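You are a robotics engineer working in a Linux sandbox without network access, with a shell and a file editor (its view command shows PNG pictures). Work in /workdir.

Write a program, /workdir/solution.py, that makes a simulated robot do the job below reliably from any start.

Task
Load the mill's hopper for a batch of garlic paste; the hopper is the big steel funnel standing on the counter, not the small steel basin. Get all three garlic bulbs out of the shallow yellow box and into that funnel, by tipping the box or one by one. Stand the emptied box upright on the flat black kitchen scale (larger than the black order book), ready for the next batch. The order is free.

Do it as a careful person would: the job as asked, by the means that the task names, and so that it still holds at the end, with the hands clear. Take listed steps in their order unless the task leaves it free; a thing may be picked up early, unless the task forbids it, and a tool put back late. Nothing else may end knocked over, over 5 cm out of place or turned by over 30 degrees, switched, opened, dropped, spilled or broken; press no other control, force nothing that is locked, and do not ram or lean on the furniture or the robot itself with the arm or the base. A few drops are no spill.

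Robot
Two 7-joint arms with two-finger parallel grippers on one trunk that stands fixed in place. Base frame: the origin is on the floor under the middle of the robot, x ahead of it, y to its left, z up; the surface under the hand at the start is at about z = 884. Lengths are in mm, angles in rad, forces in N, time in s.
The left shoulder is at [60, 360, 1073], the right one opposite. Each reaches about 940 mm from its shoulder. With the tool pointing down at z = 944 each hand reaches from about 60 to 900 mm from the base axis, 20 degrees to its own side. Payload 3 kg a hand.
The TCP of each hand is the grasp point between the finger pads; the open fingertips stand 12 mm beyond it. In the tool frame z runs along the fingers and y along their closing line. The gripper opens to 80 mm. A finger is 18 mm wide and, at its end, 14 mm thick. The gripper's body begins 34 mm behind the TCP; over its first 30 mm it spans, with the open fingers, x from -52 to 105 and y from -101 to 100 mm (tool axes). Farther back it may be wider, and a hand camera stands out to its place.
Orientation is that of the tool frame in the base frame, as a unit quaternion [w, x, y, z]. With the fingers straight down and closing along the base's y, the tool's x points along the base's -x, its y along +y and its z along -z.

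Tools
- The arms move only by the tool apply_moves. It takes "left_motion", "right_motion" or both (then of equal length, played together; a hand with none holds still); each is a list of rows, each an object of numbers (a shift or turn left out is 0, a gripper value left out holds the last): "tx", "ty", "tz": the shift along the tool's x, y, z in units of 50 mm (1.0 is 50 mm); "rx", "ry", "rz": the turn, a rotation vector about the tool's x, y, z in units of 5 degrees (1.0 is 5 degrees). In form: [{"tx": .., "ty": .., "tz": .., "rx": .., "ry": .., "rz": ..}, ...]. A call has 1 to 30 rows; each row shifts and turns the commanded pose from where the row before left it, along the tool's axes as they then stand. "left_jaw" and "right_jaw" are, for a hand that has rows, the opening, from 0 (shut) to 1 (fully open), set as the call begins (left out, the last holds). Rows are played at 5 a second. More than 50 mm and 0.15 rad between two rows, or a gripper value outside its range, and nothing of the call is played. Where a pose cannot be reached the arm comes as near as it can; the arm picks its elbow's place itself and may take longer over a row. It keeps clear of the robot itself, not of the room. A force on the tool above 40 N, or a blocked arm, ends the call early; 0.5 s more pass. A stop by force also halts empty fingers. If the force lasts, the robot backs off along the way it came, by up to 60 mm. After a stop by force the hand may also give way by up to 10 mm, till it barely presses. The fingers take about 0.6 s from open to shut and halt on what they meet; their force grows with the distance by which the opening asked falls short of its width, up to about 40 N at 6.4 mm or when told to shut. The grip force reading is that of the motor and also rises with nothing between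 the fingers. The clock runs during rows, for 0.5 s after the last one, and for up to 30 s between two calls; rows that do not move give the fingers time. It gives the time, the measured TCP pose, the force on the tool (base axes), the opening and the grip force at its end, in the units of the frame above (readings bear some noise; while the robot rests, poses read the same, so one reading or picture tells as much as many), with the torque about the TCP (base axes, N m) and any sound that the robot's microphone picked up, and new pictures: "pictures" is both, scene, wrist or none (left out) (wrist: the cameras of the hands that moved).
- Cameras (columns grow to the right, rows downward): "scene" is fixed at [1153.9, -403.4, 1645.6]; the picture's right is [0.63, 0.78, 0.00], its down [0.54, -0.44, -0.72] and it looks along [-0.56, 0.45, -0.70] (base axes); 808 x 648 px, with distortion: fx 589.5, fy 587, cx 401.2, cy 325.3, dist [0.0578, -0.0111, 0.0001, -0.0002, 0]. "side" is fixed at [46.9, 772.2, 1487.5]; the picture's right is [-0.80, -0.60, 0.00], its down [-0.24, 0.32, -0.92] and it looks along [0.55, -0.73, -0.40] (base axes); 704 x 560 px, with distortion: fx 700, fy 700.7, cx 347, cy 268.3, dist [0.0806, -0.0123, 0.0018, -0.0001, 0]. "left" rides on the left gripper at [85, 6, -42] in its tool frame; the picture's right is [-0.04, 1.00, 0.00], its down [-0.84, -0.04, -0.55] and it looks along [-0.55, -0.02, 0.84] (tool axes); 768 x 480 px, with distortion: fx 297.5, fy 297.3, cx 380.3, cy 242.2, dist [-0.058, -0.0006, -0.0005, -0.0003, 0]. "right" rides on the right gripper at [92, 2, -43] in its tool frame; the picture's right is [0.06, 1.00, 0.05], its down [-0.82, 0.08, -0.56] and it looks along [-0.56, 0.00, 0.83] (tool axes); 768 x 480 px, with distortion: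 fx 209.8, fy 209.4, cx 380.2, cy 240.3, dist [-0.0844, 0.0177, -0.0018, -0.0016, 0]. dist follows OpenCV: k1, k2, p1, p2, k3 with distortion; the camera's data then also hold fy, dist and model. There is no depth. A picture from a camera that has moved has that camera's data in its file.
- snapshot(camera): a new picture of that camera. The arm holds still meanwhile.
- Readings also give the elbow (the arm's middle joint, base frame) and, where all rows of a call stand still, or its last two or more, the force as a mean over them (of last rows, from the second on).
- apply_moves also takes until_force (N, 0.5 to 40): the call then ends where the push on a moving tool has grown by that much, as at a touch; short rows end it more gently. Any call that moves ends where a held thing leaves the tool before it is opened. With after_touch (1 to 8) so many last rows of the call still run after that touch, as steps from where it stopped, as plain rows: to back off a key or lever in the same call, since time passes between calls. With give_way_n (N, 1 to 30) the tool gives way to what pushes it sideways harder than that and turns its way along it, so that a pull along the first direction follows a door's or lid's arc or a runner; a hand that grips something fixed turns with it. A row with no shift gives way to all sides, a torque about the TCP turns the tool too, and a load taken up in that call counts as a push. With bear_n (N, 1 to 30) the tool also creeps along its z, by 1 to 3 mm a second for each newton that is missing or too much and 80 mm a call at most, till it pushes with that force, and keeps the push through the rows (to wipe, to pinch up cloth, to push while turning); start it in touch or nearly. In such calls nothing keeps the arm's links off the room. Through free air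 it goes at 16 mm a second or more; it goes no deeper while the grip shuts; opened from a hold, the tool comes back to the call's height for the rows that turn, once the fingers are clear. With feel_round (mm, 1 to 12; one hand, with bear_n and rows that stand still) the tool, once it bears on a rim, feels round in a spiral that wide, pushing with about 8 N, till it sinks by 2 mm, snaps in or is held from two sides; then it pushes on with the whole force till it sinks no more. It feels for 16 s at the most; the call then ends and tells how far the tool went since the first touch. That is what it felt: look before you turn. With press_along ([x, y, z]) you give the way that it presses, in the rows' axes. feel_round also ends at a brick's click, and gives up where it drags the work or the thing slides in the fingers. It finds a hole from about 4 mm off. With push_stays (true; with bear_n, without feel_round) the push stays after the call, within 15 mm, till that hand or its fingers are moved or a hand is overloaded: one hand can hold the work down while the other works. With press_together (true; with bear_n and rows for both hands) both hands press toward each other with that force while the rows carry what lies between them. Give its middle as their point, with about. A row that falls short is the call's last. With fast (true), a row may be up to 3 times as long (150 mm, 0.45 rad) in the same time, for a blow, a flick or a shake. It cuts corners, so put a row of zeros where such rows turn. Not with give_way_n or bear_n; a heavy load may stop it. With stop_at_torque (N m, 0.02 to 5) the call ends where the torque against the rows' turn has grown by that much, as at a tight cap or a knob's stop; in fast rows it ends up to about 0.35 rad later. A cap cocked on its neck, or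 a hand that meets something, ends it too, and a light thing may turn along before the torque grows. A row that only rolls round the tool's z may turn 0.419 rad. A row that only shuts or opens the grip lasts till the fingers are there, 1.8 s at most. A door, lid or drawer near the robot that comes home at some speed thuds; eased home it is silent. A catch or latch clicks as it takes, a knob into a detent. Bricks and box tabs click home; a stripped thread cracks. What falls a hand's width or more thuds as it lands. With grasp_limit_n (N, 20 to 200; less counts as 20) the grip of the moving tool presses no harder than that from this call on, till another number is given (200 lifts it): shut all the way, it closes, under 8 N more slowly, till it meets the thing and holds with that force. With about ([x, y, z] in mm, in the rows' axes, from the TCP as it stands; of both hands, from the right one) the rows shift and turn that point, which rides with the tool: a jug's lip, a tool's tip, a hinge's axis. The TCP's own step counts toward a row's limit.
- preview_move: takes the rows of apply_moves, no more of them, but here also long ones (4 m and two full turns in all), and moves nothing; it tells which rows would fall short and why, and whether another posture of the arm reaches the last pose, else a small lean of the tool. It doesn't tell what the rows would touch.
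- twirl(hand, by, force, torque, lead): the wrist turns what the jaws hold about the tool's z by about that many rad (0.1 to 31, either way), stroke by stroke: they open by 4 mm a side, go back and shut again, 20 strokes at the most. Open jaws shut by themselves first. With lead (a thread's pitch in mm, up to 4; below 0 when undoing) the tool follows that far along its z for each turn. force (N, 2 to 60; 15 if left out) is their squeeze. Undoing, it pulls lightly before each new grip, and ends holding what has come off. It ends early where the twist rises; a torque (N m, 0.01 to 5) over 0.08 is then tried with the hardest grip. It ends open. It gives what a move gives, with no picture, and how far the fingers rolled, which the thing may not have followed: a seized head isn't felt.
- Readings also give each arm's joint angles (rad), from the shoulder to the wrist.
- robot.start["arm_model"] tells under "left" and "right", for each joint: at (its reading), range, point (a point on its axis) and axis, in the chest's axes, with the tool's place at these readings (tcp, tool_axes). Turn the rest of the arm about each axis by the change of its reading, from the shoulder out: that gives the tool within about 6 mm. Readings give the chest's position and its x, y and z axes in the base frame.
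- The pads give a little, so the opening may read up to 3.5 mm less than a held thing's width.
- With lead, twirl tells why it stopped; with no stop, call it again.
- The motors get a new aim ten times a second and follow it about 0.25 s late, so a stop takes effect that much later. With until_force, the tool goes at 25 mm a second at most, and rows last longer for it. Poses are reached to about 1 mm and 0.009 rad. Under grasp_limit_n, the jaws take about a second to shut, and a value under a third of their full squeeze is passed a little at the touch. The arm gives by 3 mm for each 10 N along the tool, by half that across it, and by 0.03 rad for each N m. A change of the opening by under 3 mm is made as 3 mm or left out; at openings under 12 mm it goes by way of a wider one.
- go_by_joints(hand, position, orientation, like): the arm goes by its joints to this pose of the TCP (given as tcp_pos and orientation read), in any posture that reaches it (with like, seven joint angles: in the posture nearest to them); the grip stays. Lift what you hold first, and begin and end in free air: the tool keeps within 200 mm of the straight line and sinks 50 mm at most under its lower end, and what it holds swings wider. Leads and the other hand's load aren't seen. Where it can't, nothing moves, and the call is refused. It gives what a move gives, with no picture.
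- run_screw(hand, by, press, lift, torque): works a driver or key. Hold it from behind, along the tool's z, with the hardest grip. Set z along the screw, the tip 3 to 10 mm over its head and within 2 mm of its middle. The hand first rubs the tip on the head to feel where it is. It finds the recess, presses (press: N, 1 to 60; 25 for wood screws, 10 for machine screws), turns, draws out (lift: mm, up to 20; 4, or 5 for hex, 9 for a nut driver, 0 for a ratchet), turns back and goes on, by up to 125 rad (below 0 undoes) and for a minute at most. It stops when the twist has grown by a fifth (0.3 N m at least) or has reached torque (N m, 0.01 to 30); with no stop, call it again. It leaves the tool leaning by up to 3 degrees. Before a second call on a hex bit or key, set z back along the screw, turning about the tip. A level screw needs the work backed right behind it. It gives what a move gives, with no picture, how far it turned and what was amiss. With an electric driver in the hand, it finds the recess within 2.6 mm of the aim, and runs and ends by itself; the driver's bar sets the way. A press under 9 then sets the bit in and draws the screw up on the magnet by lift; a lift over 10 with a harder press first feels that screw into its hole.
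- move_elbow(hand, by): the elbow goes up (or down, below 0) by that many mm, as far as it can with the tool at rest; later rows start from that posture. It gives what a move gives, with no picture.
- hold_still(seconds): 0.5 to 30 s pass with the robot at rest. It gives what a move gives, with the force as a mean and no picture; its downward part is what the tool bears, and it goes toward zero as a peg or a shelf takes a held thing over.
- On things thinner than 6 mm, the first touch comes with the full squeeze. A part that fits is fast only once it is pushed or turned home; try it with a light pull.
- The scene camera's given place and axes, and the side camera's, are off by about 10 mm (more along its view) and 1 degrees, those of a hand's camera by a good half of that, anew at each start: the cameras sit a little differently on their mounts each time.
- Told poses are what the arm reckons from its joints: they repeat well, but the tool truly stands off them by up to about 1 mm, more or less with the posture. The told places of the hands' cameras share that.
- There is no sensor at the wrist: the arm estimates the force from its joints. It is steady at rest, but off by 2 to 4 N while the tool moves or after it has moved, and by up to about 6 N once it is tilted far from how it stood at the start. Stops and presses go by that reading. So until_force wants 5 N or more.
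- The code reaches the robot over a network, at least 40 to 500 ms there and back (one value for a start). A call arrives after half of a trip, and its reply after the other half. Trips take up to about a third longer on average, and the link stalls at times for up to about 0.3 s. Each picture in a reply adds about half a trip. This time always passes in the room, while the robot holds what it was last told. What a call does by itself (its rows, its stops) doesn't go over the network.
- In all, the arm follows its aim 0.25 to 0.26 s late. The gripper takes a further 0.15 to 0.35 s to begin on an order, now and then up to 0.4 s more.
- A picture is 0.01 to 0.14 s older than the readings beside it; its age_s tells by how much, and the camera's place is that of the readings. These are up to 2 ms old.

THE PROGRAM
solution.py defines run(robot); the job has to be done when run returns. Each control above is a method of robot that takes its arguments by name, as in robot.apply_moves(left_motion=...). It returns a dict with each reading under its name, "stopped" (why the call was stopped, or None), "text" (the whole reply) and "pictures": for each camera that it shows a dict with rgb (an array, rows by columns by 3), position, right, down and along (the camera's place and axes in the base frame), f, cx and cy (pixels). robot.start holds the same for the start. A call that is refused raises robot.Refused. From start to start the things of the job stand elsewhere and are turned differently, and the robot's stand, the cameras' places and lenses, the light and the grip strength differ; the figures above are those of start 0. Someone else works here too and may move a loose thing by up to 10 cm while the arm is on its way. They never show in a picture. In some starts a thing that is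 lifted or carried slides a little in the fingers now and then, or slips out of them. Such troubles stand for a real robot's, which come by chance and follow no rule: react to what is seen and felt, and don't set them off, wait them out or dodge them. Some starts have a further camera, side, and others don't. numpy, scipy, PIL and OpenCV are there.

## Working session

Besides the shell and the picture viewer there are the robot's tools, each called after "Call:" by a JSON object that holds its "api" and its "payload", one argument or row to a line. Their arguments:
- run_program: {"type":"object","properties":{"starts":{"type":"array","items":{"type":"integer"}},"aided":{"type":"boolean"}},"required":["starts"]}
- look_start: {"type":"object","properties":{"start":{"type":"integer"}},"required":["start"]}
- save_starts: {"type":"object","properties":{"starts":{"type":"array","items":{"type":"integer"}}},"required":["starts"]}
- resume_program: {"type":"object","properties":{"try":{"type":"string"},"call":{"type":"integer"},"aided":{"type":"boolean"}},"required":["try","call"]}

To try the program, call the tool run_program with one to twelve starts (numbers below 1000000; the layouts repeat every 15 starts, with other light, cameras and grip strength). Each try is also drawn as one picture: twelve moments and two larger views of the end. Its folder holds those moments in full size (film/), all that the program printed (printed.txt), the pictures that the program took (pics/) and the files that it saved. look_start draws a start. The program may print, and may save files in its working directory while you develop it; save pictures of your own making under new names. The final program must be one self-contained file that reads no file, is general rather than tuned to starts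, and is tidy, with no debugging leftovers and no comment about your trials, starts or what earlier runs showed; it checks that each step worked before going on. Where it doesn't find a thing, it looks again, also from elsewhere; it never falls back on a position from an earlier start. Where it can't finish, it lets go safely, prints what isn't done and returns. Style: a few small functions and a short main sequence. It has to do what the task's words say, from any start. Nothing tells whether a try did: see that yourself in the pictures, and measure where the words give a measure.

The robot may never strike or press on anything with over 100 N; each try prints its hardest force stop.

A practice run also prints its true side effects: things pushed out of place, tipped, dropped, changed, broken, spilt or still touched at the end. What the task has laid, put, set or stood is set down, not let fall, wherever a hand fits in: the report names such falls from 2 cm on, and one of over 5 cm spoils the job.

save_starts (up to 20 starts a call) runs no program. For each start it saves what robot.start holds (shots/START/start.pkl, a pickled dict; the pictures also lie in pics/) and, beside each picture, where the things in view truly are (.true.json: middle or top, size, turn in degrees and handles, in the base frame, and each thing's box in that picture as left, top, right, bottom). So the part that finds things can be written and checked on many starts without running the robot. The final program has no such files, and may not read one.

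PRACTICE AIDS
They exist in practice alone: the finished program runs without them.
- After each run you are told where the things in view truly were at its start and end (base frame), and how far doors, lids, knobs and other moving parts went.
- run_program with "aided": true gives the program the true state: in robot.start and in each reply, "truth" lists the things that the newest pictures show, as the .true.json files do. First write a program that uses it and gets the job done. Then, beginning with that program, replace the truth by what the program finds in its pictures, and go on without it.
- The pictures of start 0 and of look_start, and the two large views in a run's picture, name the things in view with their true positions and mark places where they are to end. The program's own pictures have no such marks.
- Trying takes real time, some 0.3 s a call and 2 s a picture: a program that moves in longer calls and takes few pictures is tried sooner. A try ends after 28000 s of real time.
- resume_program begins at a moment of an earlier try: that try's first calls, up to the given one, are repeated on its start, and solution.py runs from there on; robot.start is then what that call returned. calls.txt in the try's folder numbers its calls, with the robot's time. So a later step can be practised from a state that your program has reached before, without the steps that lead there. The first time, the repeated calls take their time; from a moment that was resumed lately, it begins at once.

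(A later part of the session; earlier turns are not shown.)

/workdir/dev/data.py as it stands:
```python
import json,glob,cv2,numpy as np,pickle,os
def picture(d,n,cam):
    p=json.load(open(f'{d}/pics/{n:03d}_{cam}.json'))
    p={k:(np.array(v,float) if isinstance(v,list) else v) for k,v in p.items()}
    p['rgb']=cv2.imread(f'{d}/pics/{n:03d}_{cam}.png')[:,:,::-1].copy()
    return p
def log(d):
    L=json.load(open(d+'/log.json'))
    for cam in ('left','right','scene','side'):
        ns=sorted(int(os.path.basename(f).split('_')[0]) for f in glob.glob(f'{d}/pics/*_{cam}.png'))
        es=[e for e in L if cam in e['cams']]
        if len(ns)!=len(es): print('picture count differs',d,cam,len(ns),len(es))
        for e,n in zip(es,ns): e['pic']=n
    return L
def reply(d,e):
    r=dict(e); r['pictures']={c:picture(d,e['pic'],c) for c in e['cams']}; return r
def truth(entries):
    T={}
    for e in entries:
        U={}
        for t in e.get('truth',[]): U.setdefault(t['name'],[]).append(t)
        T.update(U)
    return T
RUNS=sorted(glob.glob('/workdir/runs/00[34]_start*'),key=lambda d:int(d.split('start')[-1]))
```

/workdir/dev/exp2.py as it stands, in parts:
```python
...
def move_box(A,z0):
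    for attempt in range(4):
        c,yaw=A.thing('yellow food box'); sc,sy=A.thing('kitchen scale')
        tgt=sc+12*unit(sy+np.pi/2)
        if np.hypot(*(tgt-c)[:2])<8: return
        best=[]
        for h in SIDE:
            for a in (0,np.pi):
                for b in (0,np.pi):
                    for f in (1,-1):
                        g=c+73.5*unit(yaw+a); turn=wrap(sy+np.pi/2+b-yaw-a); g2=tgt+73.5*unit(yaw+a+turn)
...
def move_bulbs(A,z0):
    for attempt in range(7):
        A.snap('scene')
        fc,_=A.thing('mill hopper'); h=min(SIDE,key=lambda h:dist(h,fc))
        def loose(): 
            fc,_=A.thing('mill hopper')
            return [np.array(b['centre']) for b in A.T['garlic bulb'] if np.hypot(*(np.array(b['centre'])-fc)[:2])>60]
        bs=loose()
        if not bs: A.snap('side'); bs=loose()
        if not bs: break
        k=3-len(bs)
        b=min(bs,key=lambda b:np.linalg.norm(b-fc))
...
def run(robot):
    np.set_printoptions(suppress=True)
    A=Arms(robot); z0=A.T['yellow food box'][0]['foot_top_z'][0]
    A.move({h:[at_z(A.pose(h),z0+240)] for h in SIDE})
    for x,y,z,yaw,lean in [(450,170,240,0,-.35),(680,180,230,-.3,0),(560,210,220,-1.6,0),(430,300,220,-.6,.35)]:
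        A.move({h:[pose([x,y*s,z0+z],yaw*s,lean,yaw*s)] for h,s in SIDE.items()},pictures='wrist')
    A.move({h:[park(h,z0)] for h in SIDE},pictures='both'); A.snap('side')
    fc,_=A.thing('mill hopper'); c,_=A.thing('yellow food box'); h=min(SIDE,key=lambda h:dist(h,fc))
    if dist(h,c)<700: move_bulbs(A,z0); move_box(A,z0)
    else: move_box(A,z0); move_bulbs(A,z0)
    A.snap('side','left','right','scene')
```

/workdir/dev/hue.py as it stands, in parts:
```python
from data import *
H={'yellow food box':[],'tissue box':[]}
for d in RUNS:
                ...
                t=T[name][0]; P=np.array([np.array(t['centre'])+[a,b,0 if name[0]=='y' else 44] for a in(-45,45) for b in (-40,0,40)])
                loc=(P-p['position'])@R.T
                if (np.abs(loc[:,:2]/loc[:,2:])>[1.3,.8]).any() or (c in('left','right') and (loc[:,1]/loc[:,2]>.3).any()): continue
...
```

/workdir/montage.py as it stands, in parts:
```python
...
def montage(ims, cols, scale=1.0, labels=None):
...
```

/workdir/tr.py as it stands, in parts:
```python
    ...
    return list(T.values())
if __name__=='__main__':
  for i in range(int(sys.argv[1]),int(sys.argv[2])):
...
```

```bash
cd /workdir/dev; cat > see0.py <<'E'
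from dataclasses import dataclass
from functools import cache
import cv2
import numpy as np
from scipy import ndimage
from scipy.optimize import least_squares
from scipy.spatial.transform import Rotation

UP=np.array([0,0,1.])
def unit(a): return np.stack([np.cos(a),np.sin(a),np.zeros_like(a)],-1)
def normed(v): return v/(np.linalg.norm(v,axis=-1,keepdims=True)+1e-9)
def grid(*axes): return np.stack(np.meshgrid(*axes,indexing='ij'),-1)

@dataclass(frozen=True)
class Kind:
    name:str
    half:tuple
    height:float
    corner:float
    mix:tuple
    signed:bool
BOX=Kind('box',(110,75),31,6,(.5,.5,-1),True)
SCALE=Kind('scale',(110,85),18,18,(-.33,-.33,-.33),True)
HOPPER=Kind('hopper',(83,83),111,83,(.33,.33,.33),False)
BULB=Kind('bulb',(26,26),22,26,(0,0,1),False)

class View:
    def __init__(s,name,pic,mount,limit=9):
        s.name,s.pic,s.mount,s.limit=name,pic,mount,limit
        s.position=np.asarray(pic['position'],float)
        s.axes=np.array([pic['right'],pic['down'],pic['along']])
        rgb=pic['rgb'].astype(np.float32)
        px=rgb[::4,::4].reshape(-1,3)
        plain=px[(px.min(1)>.6*px.max(1))&(px.max(1)>40)&(px.max(1)<220)]
        cast=np.median(plain/plain.mean(1,keepdims=True),0)
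        s.rgb=rgb/cast; s._slopes={}
    def project(s,P,mount=None):
        m=s.mount if mount is None else mount
        turn=Rotation.from_rotvec(m[3:]).as_matrix()@s.axes
        loc=(P-s.position)@turn.T+m[:3]
        x,y=np.moveaxis(loc[...,:2]/np.maximum(loc[...,2:],1),-1,0)
        k1,k2,p1,p2,k3=s.pic.get('dist',np.zeros(5))
        r=x*x+y*y; g=1+r*(k1+r*(k2+r*k3))
        u=s.pic['cx']+s.pic['f']*(x*g+2*p1*x*y+p2*(r+2*x*x))
        v=s.pic['cy']+s.pic.get('fy',s.pic['f'])*(y*g+2*p2*x*y+p1*(r+2*y*y))
        h,w=s.rgb.shape[:2]
        return np.stack([u,v],-1),(r<2.8)&(y<s.limit)&(u>3)&(u<w-4)&(v>3)&(v<h-4)
    def slopes(s,kind,blur):
        if (kind,blur) not in s._slopes:
            im=cv2.GaussianBlur(s.rgb@np.float32(kind.mix),(0,0),blur)
            s._slopes[kind,blur]=np.dstack([cv2.Sobel(im,-1,*d,scale=1/8) for d in((1,0),(0,1))])
        return s._slopes[kind,blur]
    def tint(s,kind):
        hue,sat,val=cv2.split(cv2.cvtColor(cv2.blur(s.rgb,(3,3))/255,cv2.COLOR_RGB2HSV))
        if kind is BOX: return np.clip((15-abs(hue-56))/6,0,1)*np.clip((sat-.3)/.15,0,1)*(val>.2)
        return np.clip(1-val/.6,0,1)
def sample(im,uv):
    m=uv.reshape(-1,uv.shape[-2],2).astype(np.float32)
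    out=np.concatenate([cv2.remap(im,m[i:i+30000],None,cv2.INTER_LINEAR,borderMode=cv2.BORDER_REPLICATE) for i in range(0,len(m),30000)])
    return out.reshape(uv.shape[:-1]+im.shape[2:])

@cache
def template(kind):
    a,b=kind.half
    if a==b:
        n=unit(np.linspace(0,2*np.pi,48,endpoint=False))[:,:2]; return n,n
    P=[];N=[]
    for n in ((1,0),(0,1),(-1,0),(0,-1)):
        h=kind.half[abs(n[0])]
        for t in np.linspace(-1,1,int(h/8))*(1-(kind.corner+3)/h): P.append((n[0]-t*n[1],n[1]+t*n[0])); N.append(n)
    return np.array(P),np.array(N,float)
def outline(kind,q,view,mount=None):
    P,N=template(kind); q=q[...,None,:]
    if kind is BULB:
        to=normed(view.position-q[...,:3]); ex=normed(np.cross(UP+[1e-3,0,0],to)); ey=np.cross(to,ex)
    else: ex,ey=unit(q[...,3]),unit(q[...,3]+np.pi/2)
    pts=q[...,:3]+P[:,:1]*q[...,4:5]*ex+P[:,1:]*q[...,5:6]*ey
    uv,ok=view.project(pts,mount)
    t=normed(view.project(pts+N[:,:1]*ey-N[:,1:]*ex,mount)[0]-uv)
    if kind.signed: ok&=((N[:,:1]*ex+N[:,1:]*ey)*(view.position-pts)).sum(-1)<5
    return uv,t[...,::-1]*[-1,1],ok
def edges(kind,q,view,band):
    uv,n,ok=outline(kind,q,view)
    off=np.linspace(-band,band,41)
    g=sample(view.slopes(kind,1.),uv[:,None]+off[:,None]*n[:,None])
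    across=-(g*n[:,None]).sum(-1); along=abs(np.cross(g,n[:,None])) if 0 else abs(g[...,0]*n[:,None,1]-g[...,1]*n[:,None,0])
    st=(across if kind.signed else abs(across))
    k=((st-.5*along)*(1-.5*(off/band)**2)).argmax(1); i=np.arange(len(k))
    good=ok&(st[i,k]>1+2*along[i,k])&(k>0)&(k<40)
    return uv+off[k,None]*n,n,good,ok,off[k]
MOUNT={'left':[4,4,4,.007,.007,.007],'right':[4,4,4,.007,.007,.007],'scene':[8,8,15,.012,.012,.012],'side':[8,8,15,.012,.012,.012]}
def fit(things,views,slack,calibrate=False,bands=(10,5,3)):
    mounts={v.name:v.mount for v in views} if calibrate else {}
    cells=[q for _,q in things]+list(mounts.values())
    mean=np.array([q for _,q in things]+[np.zeros(6)]*len(mounts))
    sigma=np.array([slack]*len(things)+[MOUNT[n] for n in mounts])
    for band in bands:
        found=[(i,v,*edges(k,q,v,band)[:3]) for i,(k,q) in enumerate(things) for v in views]
        found=[f for f in found if f[4].sum()>5]
        def misfit(x):
            p=mean+x.reshape(-1,6)*sigma; m=dict(zip(mounts,p[len(things):]))
            r=np.concatenate([[]]+[((outline(things[i][0],p[i],v,m.get(v.name))[0]-uv)*n).sum(1)[good] for i,v,uv,n,good in found])
            c=band/5
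            return np.r_[np.sign(r)*c*np.sqrt(np.log1p((r/c)**2)),x]
        x=least_squares(misfit,((np.array(cells)-mean)/sigma).ravel(),max_nfev=8).x
        for c,p in zip(cells,mean+x.reshape(-1,6)*sigma): c[:]=p
def support(kind,q,view):
    _,_,good,ok,off=edges(kind,q,view,4)
    return (good&(abs(off)<2)).sum(),ok.sum()
def tint_map(kind,views,P):
    tot=0;cnt=0
    for v in views:
        uv,ok=v.project(P); tot=tot+sample(v.tint(kind),uv)*ok; cnt=cnt+ok
    return tot/(cnt+1)
def score(kind,Q,views):
    tot=0;cnt=0
    for v in views:
        uv,n,ok=outline(kind,Q,v)
        if kind.signed:
            g=sample(v.slopes(kind,3.),uv); c=-(g*n).sum(-1)/np.sqrt((g*g).sum(-1)+1.); c=c**3
        else:
            gx,gy=cv2.split(v.slopes(kind,1.)); t=sample(cv2.GaussianBlur(np.dstack([gx*gx-gy*gy,2*gx*gy,gx*gx+gy*gy]),(0,0),2.),uv)
            c=(t[...,0]*(n[...,0]**2-n[...,1]**2)+t[...,1]*2*n[...,0]*n[...,1])/(t[...,2]+4)
        tot=tot+(c*ok).mean(-1); cnt=cnt+ok.mean(-1)
    return tot/(cnt+.1*len(views))
def views_of(r,mounts,hold=False):
    out=[]
    for c,p in r['pictures'].items():
        out.append(View(c,p,mounts.setdefault(c,np.zeros(6)),9 if c in('scene','side') else .14 if hold else .3))
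    return out
E
cat > t1.py <<'E'
from data import *; from see0 import *; import time,sys
np.set_printoptions(suppress=True,precision=1,linewidth=200)
def tq(T,kind):
    t=T[{BOX:'yellow food box',SCALE:'kitchen scale',HOPPER:'mill hopper'}[kind]][0]
    return np.array([*t['centre'][:2],t['foot_top_z'][1],np.radians(t['yaw']+(0 if kind is HOPPER else 90)),*kind.half],float)
def err(q,t): e=q-t; e[3]=(np.degrees(e[3])+90)%180-90; return e
if __name__=='__main__':
  for d in RUNS[:8]:
    L=log(d); T=truth(L[:8]); mounts={}
    V=[v for e in L[:8] for v in views_of(reply(d,e),mounts)]
    th=[(k,tq(T,k)) for k in (BOX,SCALE,HOPPER)]
    t=time.time()
    fit(th[:1],V,[30,30,30,.3,5,5],True,(30,15,6))
    fit(th,V,[30,30,30,.3,5,5],True,(10,5,3))
    print(d[-7:],round(time.time()-t,1),*[err(q,tq(T,k)) for k,q in th])
    print('    ',*[(c,np.r_[m[:3],np.degrees(m[3:])]) for c,m in mounts.items() if c in('left','right')])
    if d==RUNS[0]:
        ims=[]
        for v in V[:12]:
            im=v.pic['rgb'][:,:,::-1].copy()
            for k,q in th:
                uv,n,good,ok,off=edges(k,q,v,3); u0=outline(k,q,v)[0]
                for p,g in zip(u0[ok],good[ok]): cv2.circle(im,tuple(np.round(p).astype(int)),2,(0,255,0) if g else (0,0,255),-1)
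            ims.append(im)
        sys.path.append('..'); from montage import montage
        cv2.imwrite('../v/a.png',montage(ims[4:12]+ims[:1],3,.75))
E
python3 t1.py
```

```text
_start1 4.4 [-2.1 -0.   1.   0.4 -0.8 -0.5] [-0.7 -0.4 -1.8  0.4  0.5 -0.6] [-1.7 -0.3 -1.   0.2  1.4  1.5]
     ('right', array([-4.2,  0.4, -2.2,  0.5,  0.2,  0.2])) ('left', array([-0.2,  5.7,  3.4, -0.3, -0.3,  0.2]))
_start2 3.8 [-1.3  1.7 -0.2 -0.6 -0.6  0.1] [-0.7  2.7 -0.9 -0.8 -0.4 -1.1] [ 0.7  0.2 -1.3 11.5  1.   2. ]
     ('right', array([ 3.7,  2.3,  2.6, -0.1, -0. ,  0.2])) ('left', array([-3. ,  3.1, 12.6, -0.6, -0.2, -0.4]))
_start3 4.8 [-0.3  0.1  0.4  0.  -0.   0.2] [ 0.4 -1.3 -0.9 -0.3  0.1 -0.4] [-0.5 -0.2 -0.8  1.3  1.5  1.9]
     ('right', array([-3.3, -1.4, -2.6,  0.6,  0.2, -0.4])) ('left', array([ 1.1, -3.5,  9.3,  0.1, -0.1, -0.5]))
_start4 4.1 [ 0.3 -0.4 -0.7  0.4  0.  -0.4] [-0.   0.1 -1.2 -0.2 -0.6 -0.7] [ 1.7 -1.2 -0.2 -7.6  1.4  1. ]
     ('right', array([ 6.5, -4.3, -9.5,  0.3,  0.1,  0.2])) ('left', array([ 4. ,  3.9,  3.8,  0.1, -0.1,  0.1]))
_start5 4.5 [-0.4  0.1  1.1  0.3  0.3 -0.2] [-0.5 -0.3  0.6 -0.1 -0.4 -0.6] [-0.3  0.6  0.5 -0.5 -0.   0.7]
     ('right', array([ 6.5, -3.4,  5.4,  0. , -0. , -0.5])) ('left', array([  0.2,  -1.7, -11.1,   0.2,  -0. ,  -0. ]))
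_start6 3.9 [-1.4  0.6  1.6  0.2 -3.  -3.5] [ 1.2 -0.1 -1.9  0.1 -0.7 -0.7] [ 0.2  0.4 -2.2  6.4  1.9  1.1]
     ('right', array([-0.8,  4.1, -8.2, -0.3,  0.3, -0.8])) ('left', array([-9.5,  2.2, -2.5,  0. ,  0.2,  0. ]))
_start7 4.2 [ 0.4  0.4  6.2  0.4 -0.1 -0.4] [-0.1  1.2  4.   0.3  0.3  0. ] [ 0.4 -1.4  7.   4.1  1.2  1.7]
     ('right', array([-2. , -1.7, -4.3, -0.4,  0.6,  0.1])) ('left', array([-1.1, -1. , -3. , -0.2,  0.2, -0.6]))
_start8 3.9 [-1.2  0.9 -2.   0.   0.3 -0.7] [-0.3 -0.5 -2.8  0.  -0.9 -0.3] [ 0.1 -1.1  0.3  0.   0.5  2.1]
     ('right', array([ 7.5,  6.2, -7.2,  0.4, -0.1,  0.5])) ('left', array([-0.5,  0.5, -6.3, -0.2,  0.3, -0.6]))
```

View /workdir/v/a.png

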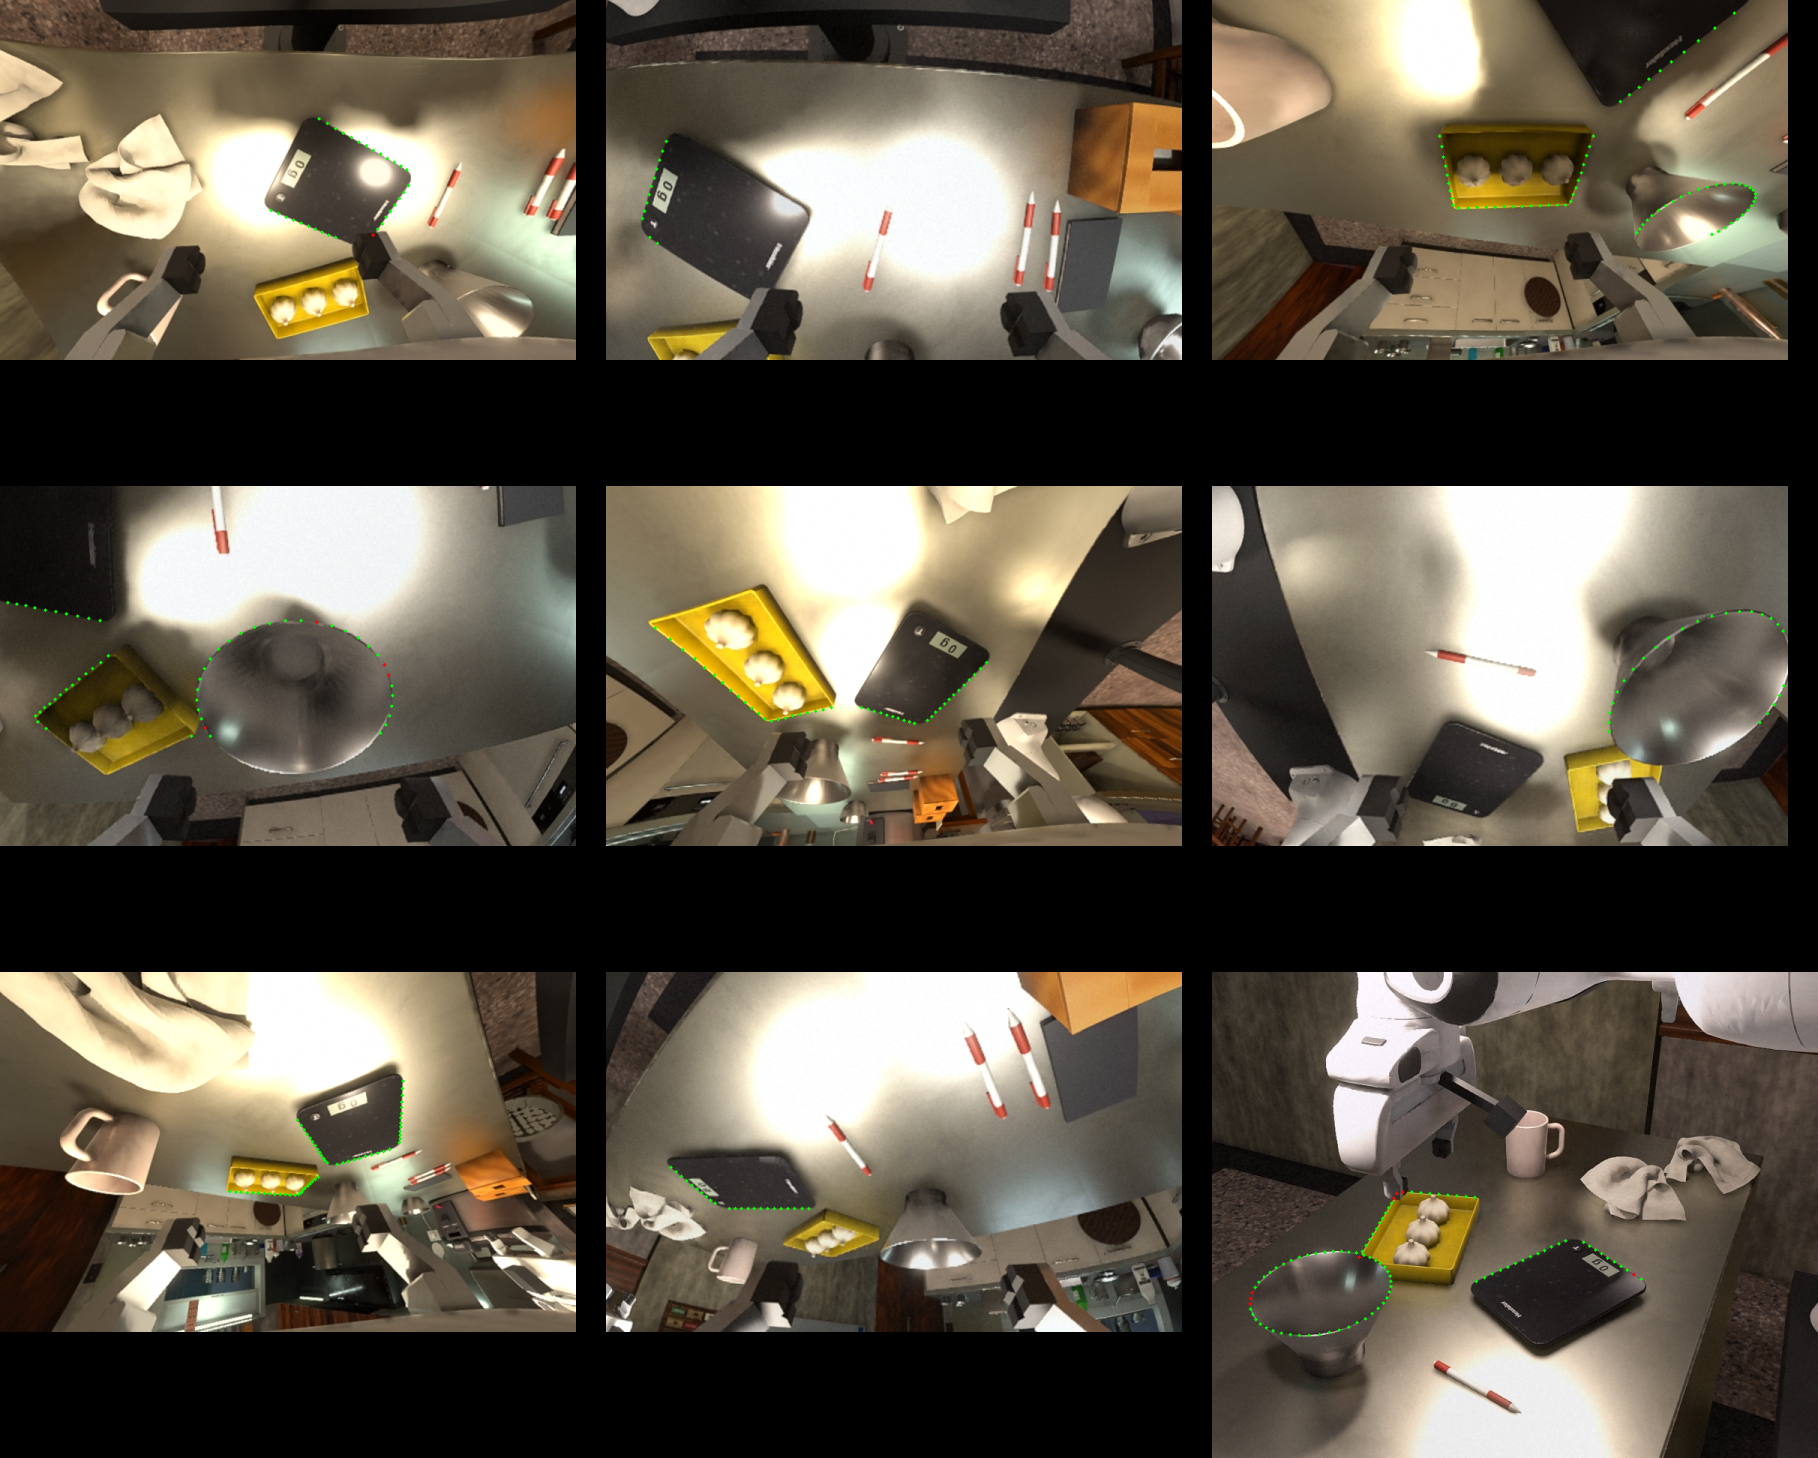

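```bash
cd /workdir/dev; cat >> see0.py <<'E'
XS,YS=np.arange(250,1100,8.),np.arange(-650,650,8.)
def rough_counter(views):
    zs=np.arange(700,1080,10.)
    P=grid(XS[::2],YS[::2],zs)
    m=ndimage.uniform_filter(tint_map(BOX,views,P),(11,11,1))
    return P[np.unravel_index(m.argmax(),m.shape)],m.max()
def peaks(m,P,n,size=11):
    top=(m==ndimage.maximum_filter(m,size)); o=np.argsort(-m[top])[:n]
    return P[top][o],m[top][o]
def around(kind,q,views,reach,yaws,step=6):
    d=np.arange(-(reach//step),reach//step+1)*step
    Q=q+grid(d,d,[0],yaws,[0],[0]).reshape(-1,6)
    s=score(kind,Q,views); return Q[s.argmax()],s.max()
E
cat > t2.py <<'E'
from t1 import *
for d in RUNS:
    L=log(d); T=truth(L[:8]); mounts={}
    V=[v for e in L[:8] for v in views_of(reply(d,e),mounts)]
    t=time.time()
    p0,m0=rough_counter(V[:3]); p,m=rough_counter(V)
    print(d[-7:],'rough',p0-tq(T,BOX)[:3],round(m0,2),p-tq(T,BOX)[:3],round(m,2),round(time.time()-t,1))
    q,s=around(BOX,np.r_[p+UP*15,0,BOX.half],V,24,np.radians(np.arange(0,180,6.)))
    e0=err(q,tq(T,BOX))
    fit([(BOX,q)],V,[30,30,30,.3,5,5],True,(30,15,6))
    print('   box',e0[:4],round(s,2),err(q,tq(T,BOX)),round(time.time()-t,1)); z0=q[2]-31
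    P=grid(XS,YS,[z0+18])[:,:,0]
    c,ms=peaks(ndimage.uniform_filter(tint_map(SCALE,V,P),17),P,4)
    out=[]
    for p,m in zip(c,ms):
        q,s=around(SCALE,np.r_[p,0,SCALE.half],V,40,np.radians(np.arange(0,180,7.5)),8); out.append((err(q,tq(T,SCALE))[:4],round(m,2),round(s,2)))
    print('   scale',*[f'{a} {b} {c}' for a,b,c in out],round(time.time()-t,1))
    Q=grid(XS,YS,[z0+111],[0],[84.5],[84.5]).reshape(len(XS),len(YS),6)
    c,ms=peaks(score(HOPPER,Q,V),Q,3)
    print('   hopper',*[f'{(q-tq(T,HOPPER))[:3]} {m:.2f}' for q,m in zip(c,ms)],round(time.time()-t,1))
E
python3 t2.py
```

```text
_start1 rough [ 38. -22. -55.] 0.52 [  6.  10. -15.] 0.56 0.3
   box [ 0. -8.  0. -2.] 0.53 [ 1.1 -0.9  2.4  0.2  0.2 -0.5] 1.5
   scale [ 5.  -4.   2.4  0. ] 0.57 0.65 [-275.   -12.     2.4  -82.5] 0.56 0.13 [-291.   508.     2.4  -30. ] 0.53 0.12 [-211.   300.     2.4   37.5] 0.5 0.06 4.2
   hopper [ 4.  -2.   2.4] 0.49 [ -92.  -138.     2.4] 0.18 [-316.   454.     2.4] 0.17 7.6
_start2 rough [ -1. -20.   7.] 0.47 [ -1.  28. -13.] 0.57 0.3
   box [5. 4. 2. 0.] 0.42 [-4.4  6.9 -4.2 -0.4 -0.6  0.8] 1.5
   scale [-199.    27.    -4.2   49. ] 0.64 0.13 [-127.  -533.    -4.2  -26. ] 0.54 0.1 [ 481.  -341.    -4.2   49. ] 0.53 0.25 [-143.  -141.    -4.2  -48.5] 0.53 0.12 4.1
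   hopper [-4.   8.  -5.2] 0.51 [396.  256.   -5.2] 0.18 [  76.  -688.    -5.2] 0.17 7.2
_start3 rough [  9. -13. -57.] 0.41 [ -7. -29. -17.] 0.46 0.3
   box [-1. -5. -2. -1.] 0.34 [-0.3  0.1 -0.5  0.2 -0.3 -0.1] 1.7
   scale [-587.   307.    -0.5    1.5] 0.65 0.17 [-595.   323.    -0.5    1.5] 0.64 0.18 [-587.    11.    -0.5  -58.5] 0.59 0.17 [-3.   3.  -0.5  1.5] 0.58 0.68 4.3
   hopper [ 0.  -4.  -1.5] 0.59 [ 272.  -308.    -1.5] 0.28 [136.  100.   -1.5] 0.19 7.4
_start4 rough [ -2. -17.  -1.] 0.48 [ -2.  31. -11.] 0.54 0.3
   box [-2.  7.  4. -2.] 0.53 [-0.4  5.3 -0.1  0.4  2.3 -0.1] 1.5
   scale [-253.    58.    -0.1   78. ] 0.61 0.13 [-5.   2.  -0.1  3. ] 0.61 0.65 [267.  362.   -0.1 -34.5] 0.46 0.17 [579.   82.   -0.1   3. ] 0.44 0.06 4.1
   hopper [ 1.   2.  -0.1] 0.52 [177.  226.   -0.1] 0.23 [-343.   146.    -0.1] 0.21 7.2
_start5 rough [  6.  27. -28.] 0.48 [  6. -21. -18.] 0.52 0.3
   box [ 6. -3. -3. -2.] 0.55 [-4.1  1.7 -0.7  0.7 -0.7  0.9] 1.3
   scale [-262.   244.    -0.7   18.5] 0.68 0.19 [-246.   100.    -0.7  -71.5] 0.67 0.22 [-182.   692.    -0.7  -64. ] 0.55 0.12 [-6.  -4.  -0.7  3.5] 0.49 0.61 3.9
   hopper [-3.   4.  -1.7] 0.42 [325.  292.   -1.7] 0.26 [325.  396.   -1.7] 0.24 7.0
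_start6 rough [  8. -32. -13.] 0.5 [  8. -32. -13.] 0.58 0.3
   box [14. -8.  2.  0.] 0.57 [ 1.8 -0.   6.3  0.4  1.7 -3.9] 1.4
   scale [-242.    45.     6.3   85.5] 0.68 0.14 [-234.   293.     6.3   85.5] 0.57 0.12 [-2.  -3.   6.3  3. ] 0.54 0.6 [-234.  -195.     6.3   78. ] 0.53 0.13 4.0
   hopper [ 6.  -1.   5.3] 0.47 [  78.  -209.     5.3] 0.22 [-202.  -361.     5.3] 0.20 7.0
_start7 rough [ 264.  -26. -147.] 0.51 [  8. -26.  -7.] 0.55 0.3
   box [ 2. -2.  8.  0.] 0.5 [ 2.1  2.5  7.7  0.1 -0.1 -0. ] 1.6
   scale [-276.   181.     7.7  -86.5] 0.69 0.22 [-4.   5.   7.7  3.5] 0.59 0.64 [-244.  -227.     7.7   -4. ] 0.56 0.2 [580.  189.    7.7  33.5] 0.52 0.12 4.1
   hopper [ 4.  -1.   7.7] 0.45 [-364.   255.     7.7] 0.22 [276.  263.    7.7] 0.22 7.2
_start8 rough [ 291. -147. -166.] 0.45 [ 19.  29. -16.] 0.47 0.3
   box [13.  5. -1.  3.] 0.4 [ 1.3  3.1  3.4 -0.1  1.4 -0.9] 1.5
   scale [-323.   207.     3.4   -5.5] 0.65 0.18 [-315.   -25.     3.4   77. ] 0.62 0.1 [589.  143.    3.4 -35.5] 0.6 0.12 [-315.   495.     3.4  -20.5] 0.59 0.22 4.0
   hopper [3.  2.  3.4] 0.49 [  19.  -158.     3.4] 0.24 [-21.  394.    3.4] 0.19 7.2
_start9 rough [ 271. -123. -218.] 0.47 [ 15. -11. -38.] 0.52 0.3
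   box [  3.  13. -23.   1.] 0.19 [-0.5 -1.   0.2  0.3  0.3 -0.2] 1.4
   scale [-256.    54.     0.2   77.5] 0.67 0.15 [-224.   374.     0.2   77.5] 0.62 0.29 [624.   78.    0.2  77.5] 0.58 0.18 [-192.   726.     0.2   85. ] 0.56 0.16 4.1
   hopper [1.  1.  0.2] 0.38 [  25.  -191.     0.2] 0.23 [313.  329.    0.2] 0.21 7.4
start10 rough [ -4.  24. -16.] 0.5 [ 12.  -8. -36.] 0.59 0.3
   box [ 12.  16. -21.   0.] 0.33 [-5.  -1.4 -0.3  0.5 -0.1 -2.1] 1.7
   scale [-229.    60.    -0.3   59. ] 0.69 0.13 [-269.   196.    -0.3  -38.5] 0.66 0.16 [-237.   492.    -0.3   89. ] 0.62 0.21 [-5.   4.  -0.3 -1. ] 0.61 0.72 4.7
   hopper [-1.   0.  -1.3] 0.51 [287.  272.   -1.3] 0.27 [  79.  -136.    -1.3] 0.23 7.8
start11 rough [  2. -24. -18.] 0.42 [ 2.  8. -8.] 0.47 0.3
   box [ -4. -10.   7.   0.] 0.59 [-1.1 -0.1  0.4  0.5 -0.  -0.3] 1.6
   scale [0.  0.  0.4 3.5] 0.58 0.51 [ 272.  -128.     0.4   18.5] 0.53 0.23 [ 288.  -416.     0.4   11. ] 0.52 0.19 [ -32.  -592.     0.4  -79. ] 0.44 0.18 4.3
   hopper [-1.  -4.  -0.6] 0.57 [-225.  -364.    -0.6] 0.28 [ 351.  -404.    -0.6] 0.26 7.4
start12 rough [ 335.  -43. -207.] 0.43 [-1. 21. -7.] 0.51 0.3
   box [ 5. -3.  8.  1.] 0.45 [-1.6 -7.8 -0.5 -0.  -4.3 -0.6] 1.6
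   scale [-191.  -288.    -0.5  -87.5] 0.54 0.13 [-255.  -616.    -0.5  -87.5] 0.54 0.13 [-263.   -96.    -0.5   47.5] 0.52 0.09 [  73.  -560.    -0.5  -72.5] 0.51 0.07 4.1
   hopper [-3.  -4.  -1.5] 0.48 [  61.  -212.    -1.5] 0.23 [ 101.  -564.    -1.5] 0.21 7.3
start13 rough [-14.  10.   2.] 0.49 [  2. -38.  -8.] 0.53 0.3
   box [-10. -14.   7.   1.] 0.57 [-3.8 -3.6 -0.3 -0.4 -1.2  1.4] 1.7
   scale [-78.    0.   -0.3   6. ] 0.68 0.21 [ 2.   0.  -0.3 -1.5] 0.68 0.53 [-198.   136.    -0.3    6. ] 0.64 0.21 [-134.   592.    -0.3   -9. ] 0.59 0.19 4.7
   hopper [-4.  -3.  -1.3] 0.52 [188.  285.   -1.3] 0.27 [260.  365.   -1.3] 0.25 7.8
start14 rough [ 3. 24. -9.] 0.51 [  3. -24.  -9.] 0.57 0.3
   box [-3.  0.  6.  1.] 0.53 [-1.1  0.2  2.7 -0.5 -0.2  0.1] 1.5
   scale [-191.   224.     2.7   57. ] 0.63 0.14 [-127.   744.     2.7  -25.5] 0.62 0.15 [-191.    40.     2.7   72. ] 0.61 0.16 [-23.   24.    2.7   4.5] 0.61 0.31 4.0
   hopper [-3.   1.   2.7] 0.62 [-363.   465.     2.7] 0.18 [ 101.  -255.     2.7] 0.17 7.1
start15 rough [ 43. -11. -65.] 0.53 [-5. 21. -5.] 0.58 0.3
   box [-11.  -3.  10.  -3.] 0.55 [-4.1 -0.7 -0.6 -0.4 -0.6  1.6] 1.4
   scale [-249.   158.    -0.6  -26. ] 0.72 0.18 [-225.   462.    -0.6  -41. ] 0.58 0.15 [-1.  -2.  -0.6 -3.5] 0.57 0.6 [-225.  -410.    -0.6  -33.5] 0.57 0.22 3.9
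   hopper [ 3.  -7.  -1.6] 0.55 [-397.   233.    -1.6] 0.19 [155.   65.   -1.6] 0.19 7.0
start18 rough [ -7. -29. -17.] 0.44 [ -7. -29.  -7.] 0.53 0.3
   box [-1. -5.  8. -1.] 0.48 [-0.9 -1.1 -2.1 -0.1  0.4  0.2] 1.7
   scale [-587.   331.    -2.1    1.5] 0.73 0.16 [-563.   443.    -2.1  -66. ] 0.73 0.12 [-595.   -53.    -2.1  -58.5] 0.67 0.17 [-3.   3.  -2.1  1.5] 0.6 0.62 4.5
   hopper [ 0.  -4.  -3.1] 0.58 [ 256.  -316.    -3.1] 0.19 [376.  468.   -3.1] 0.19 7.6
```

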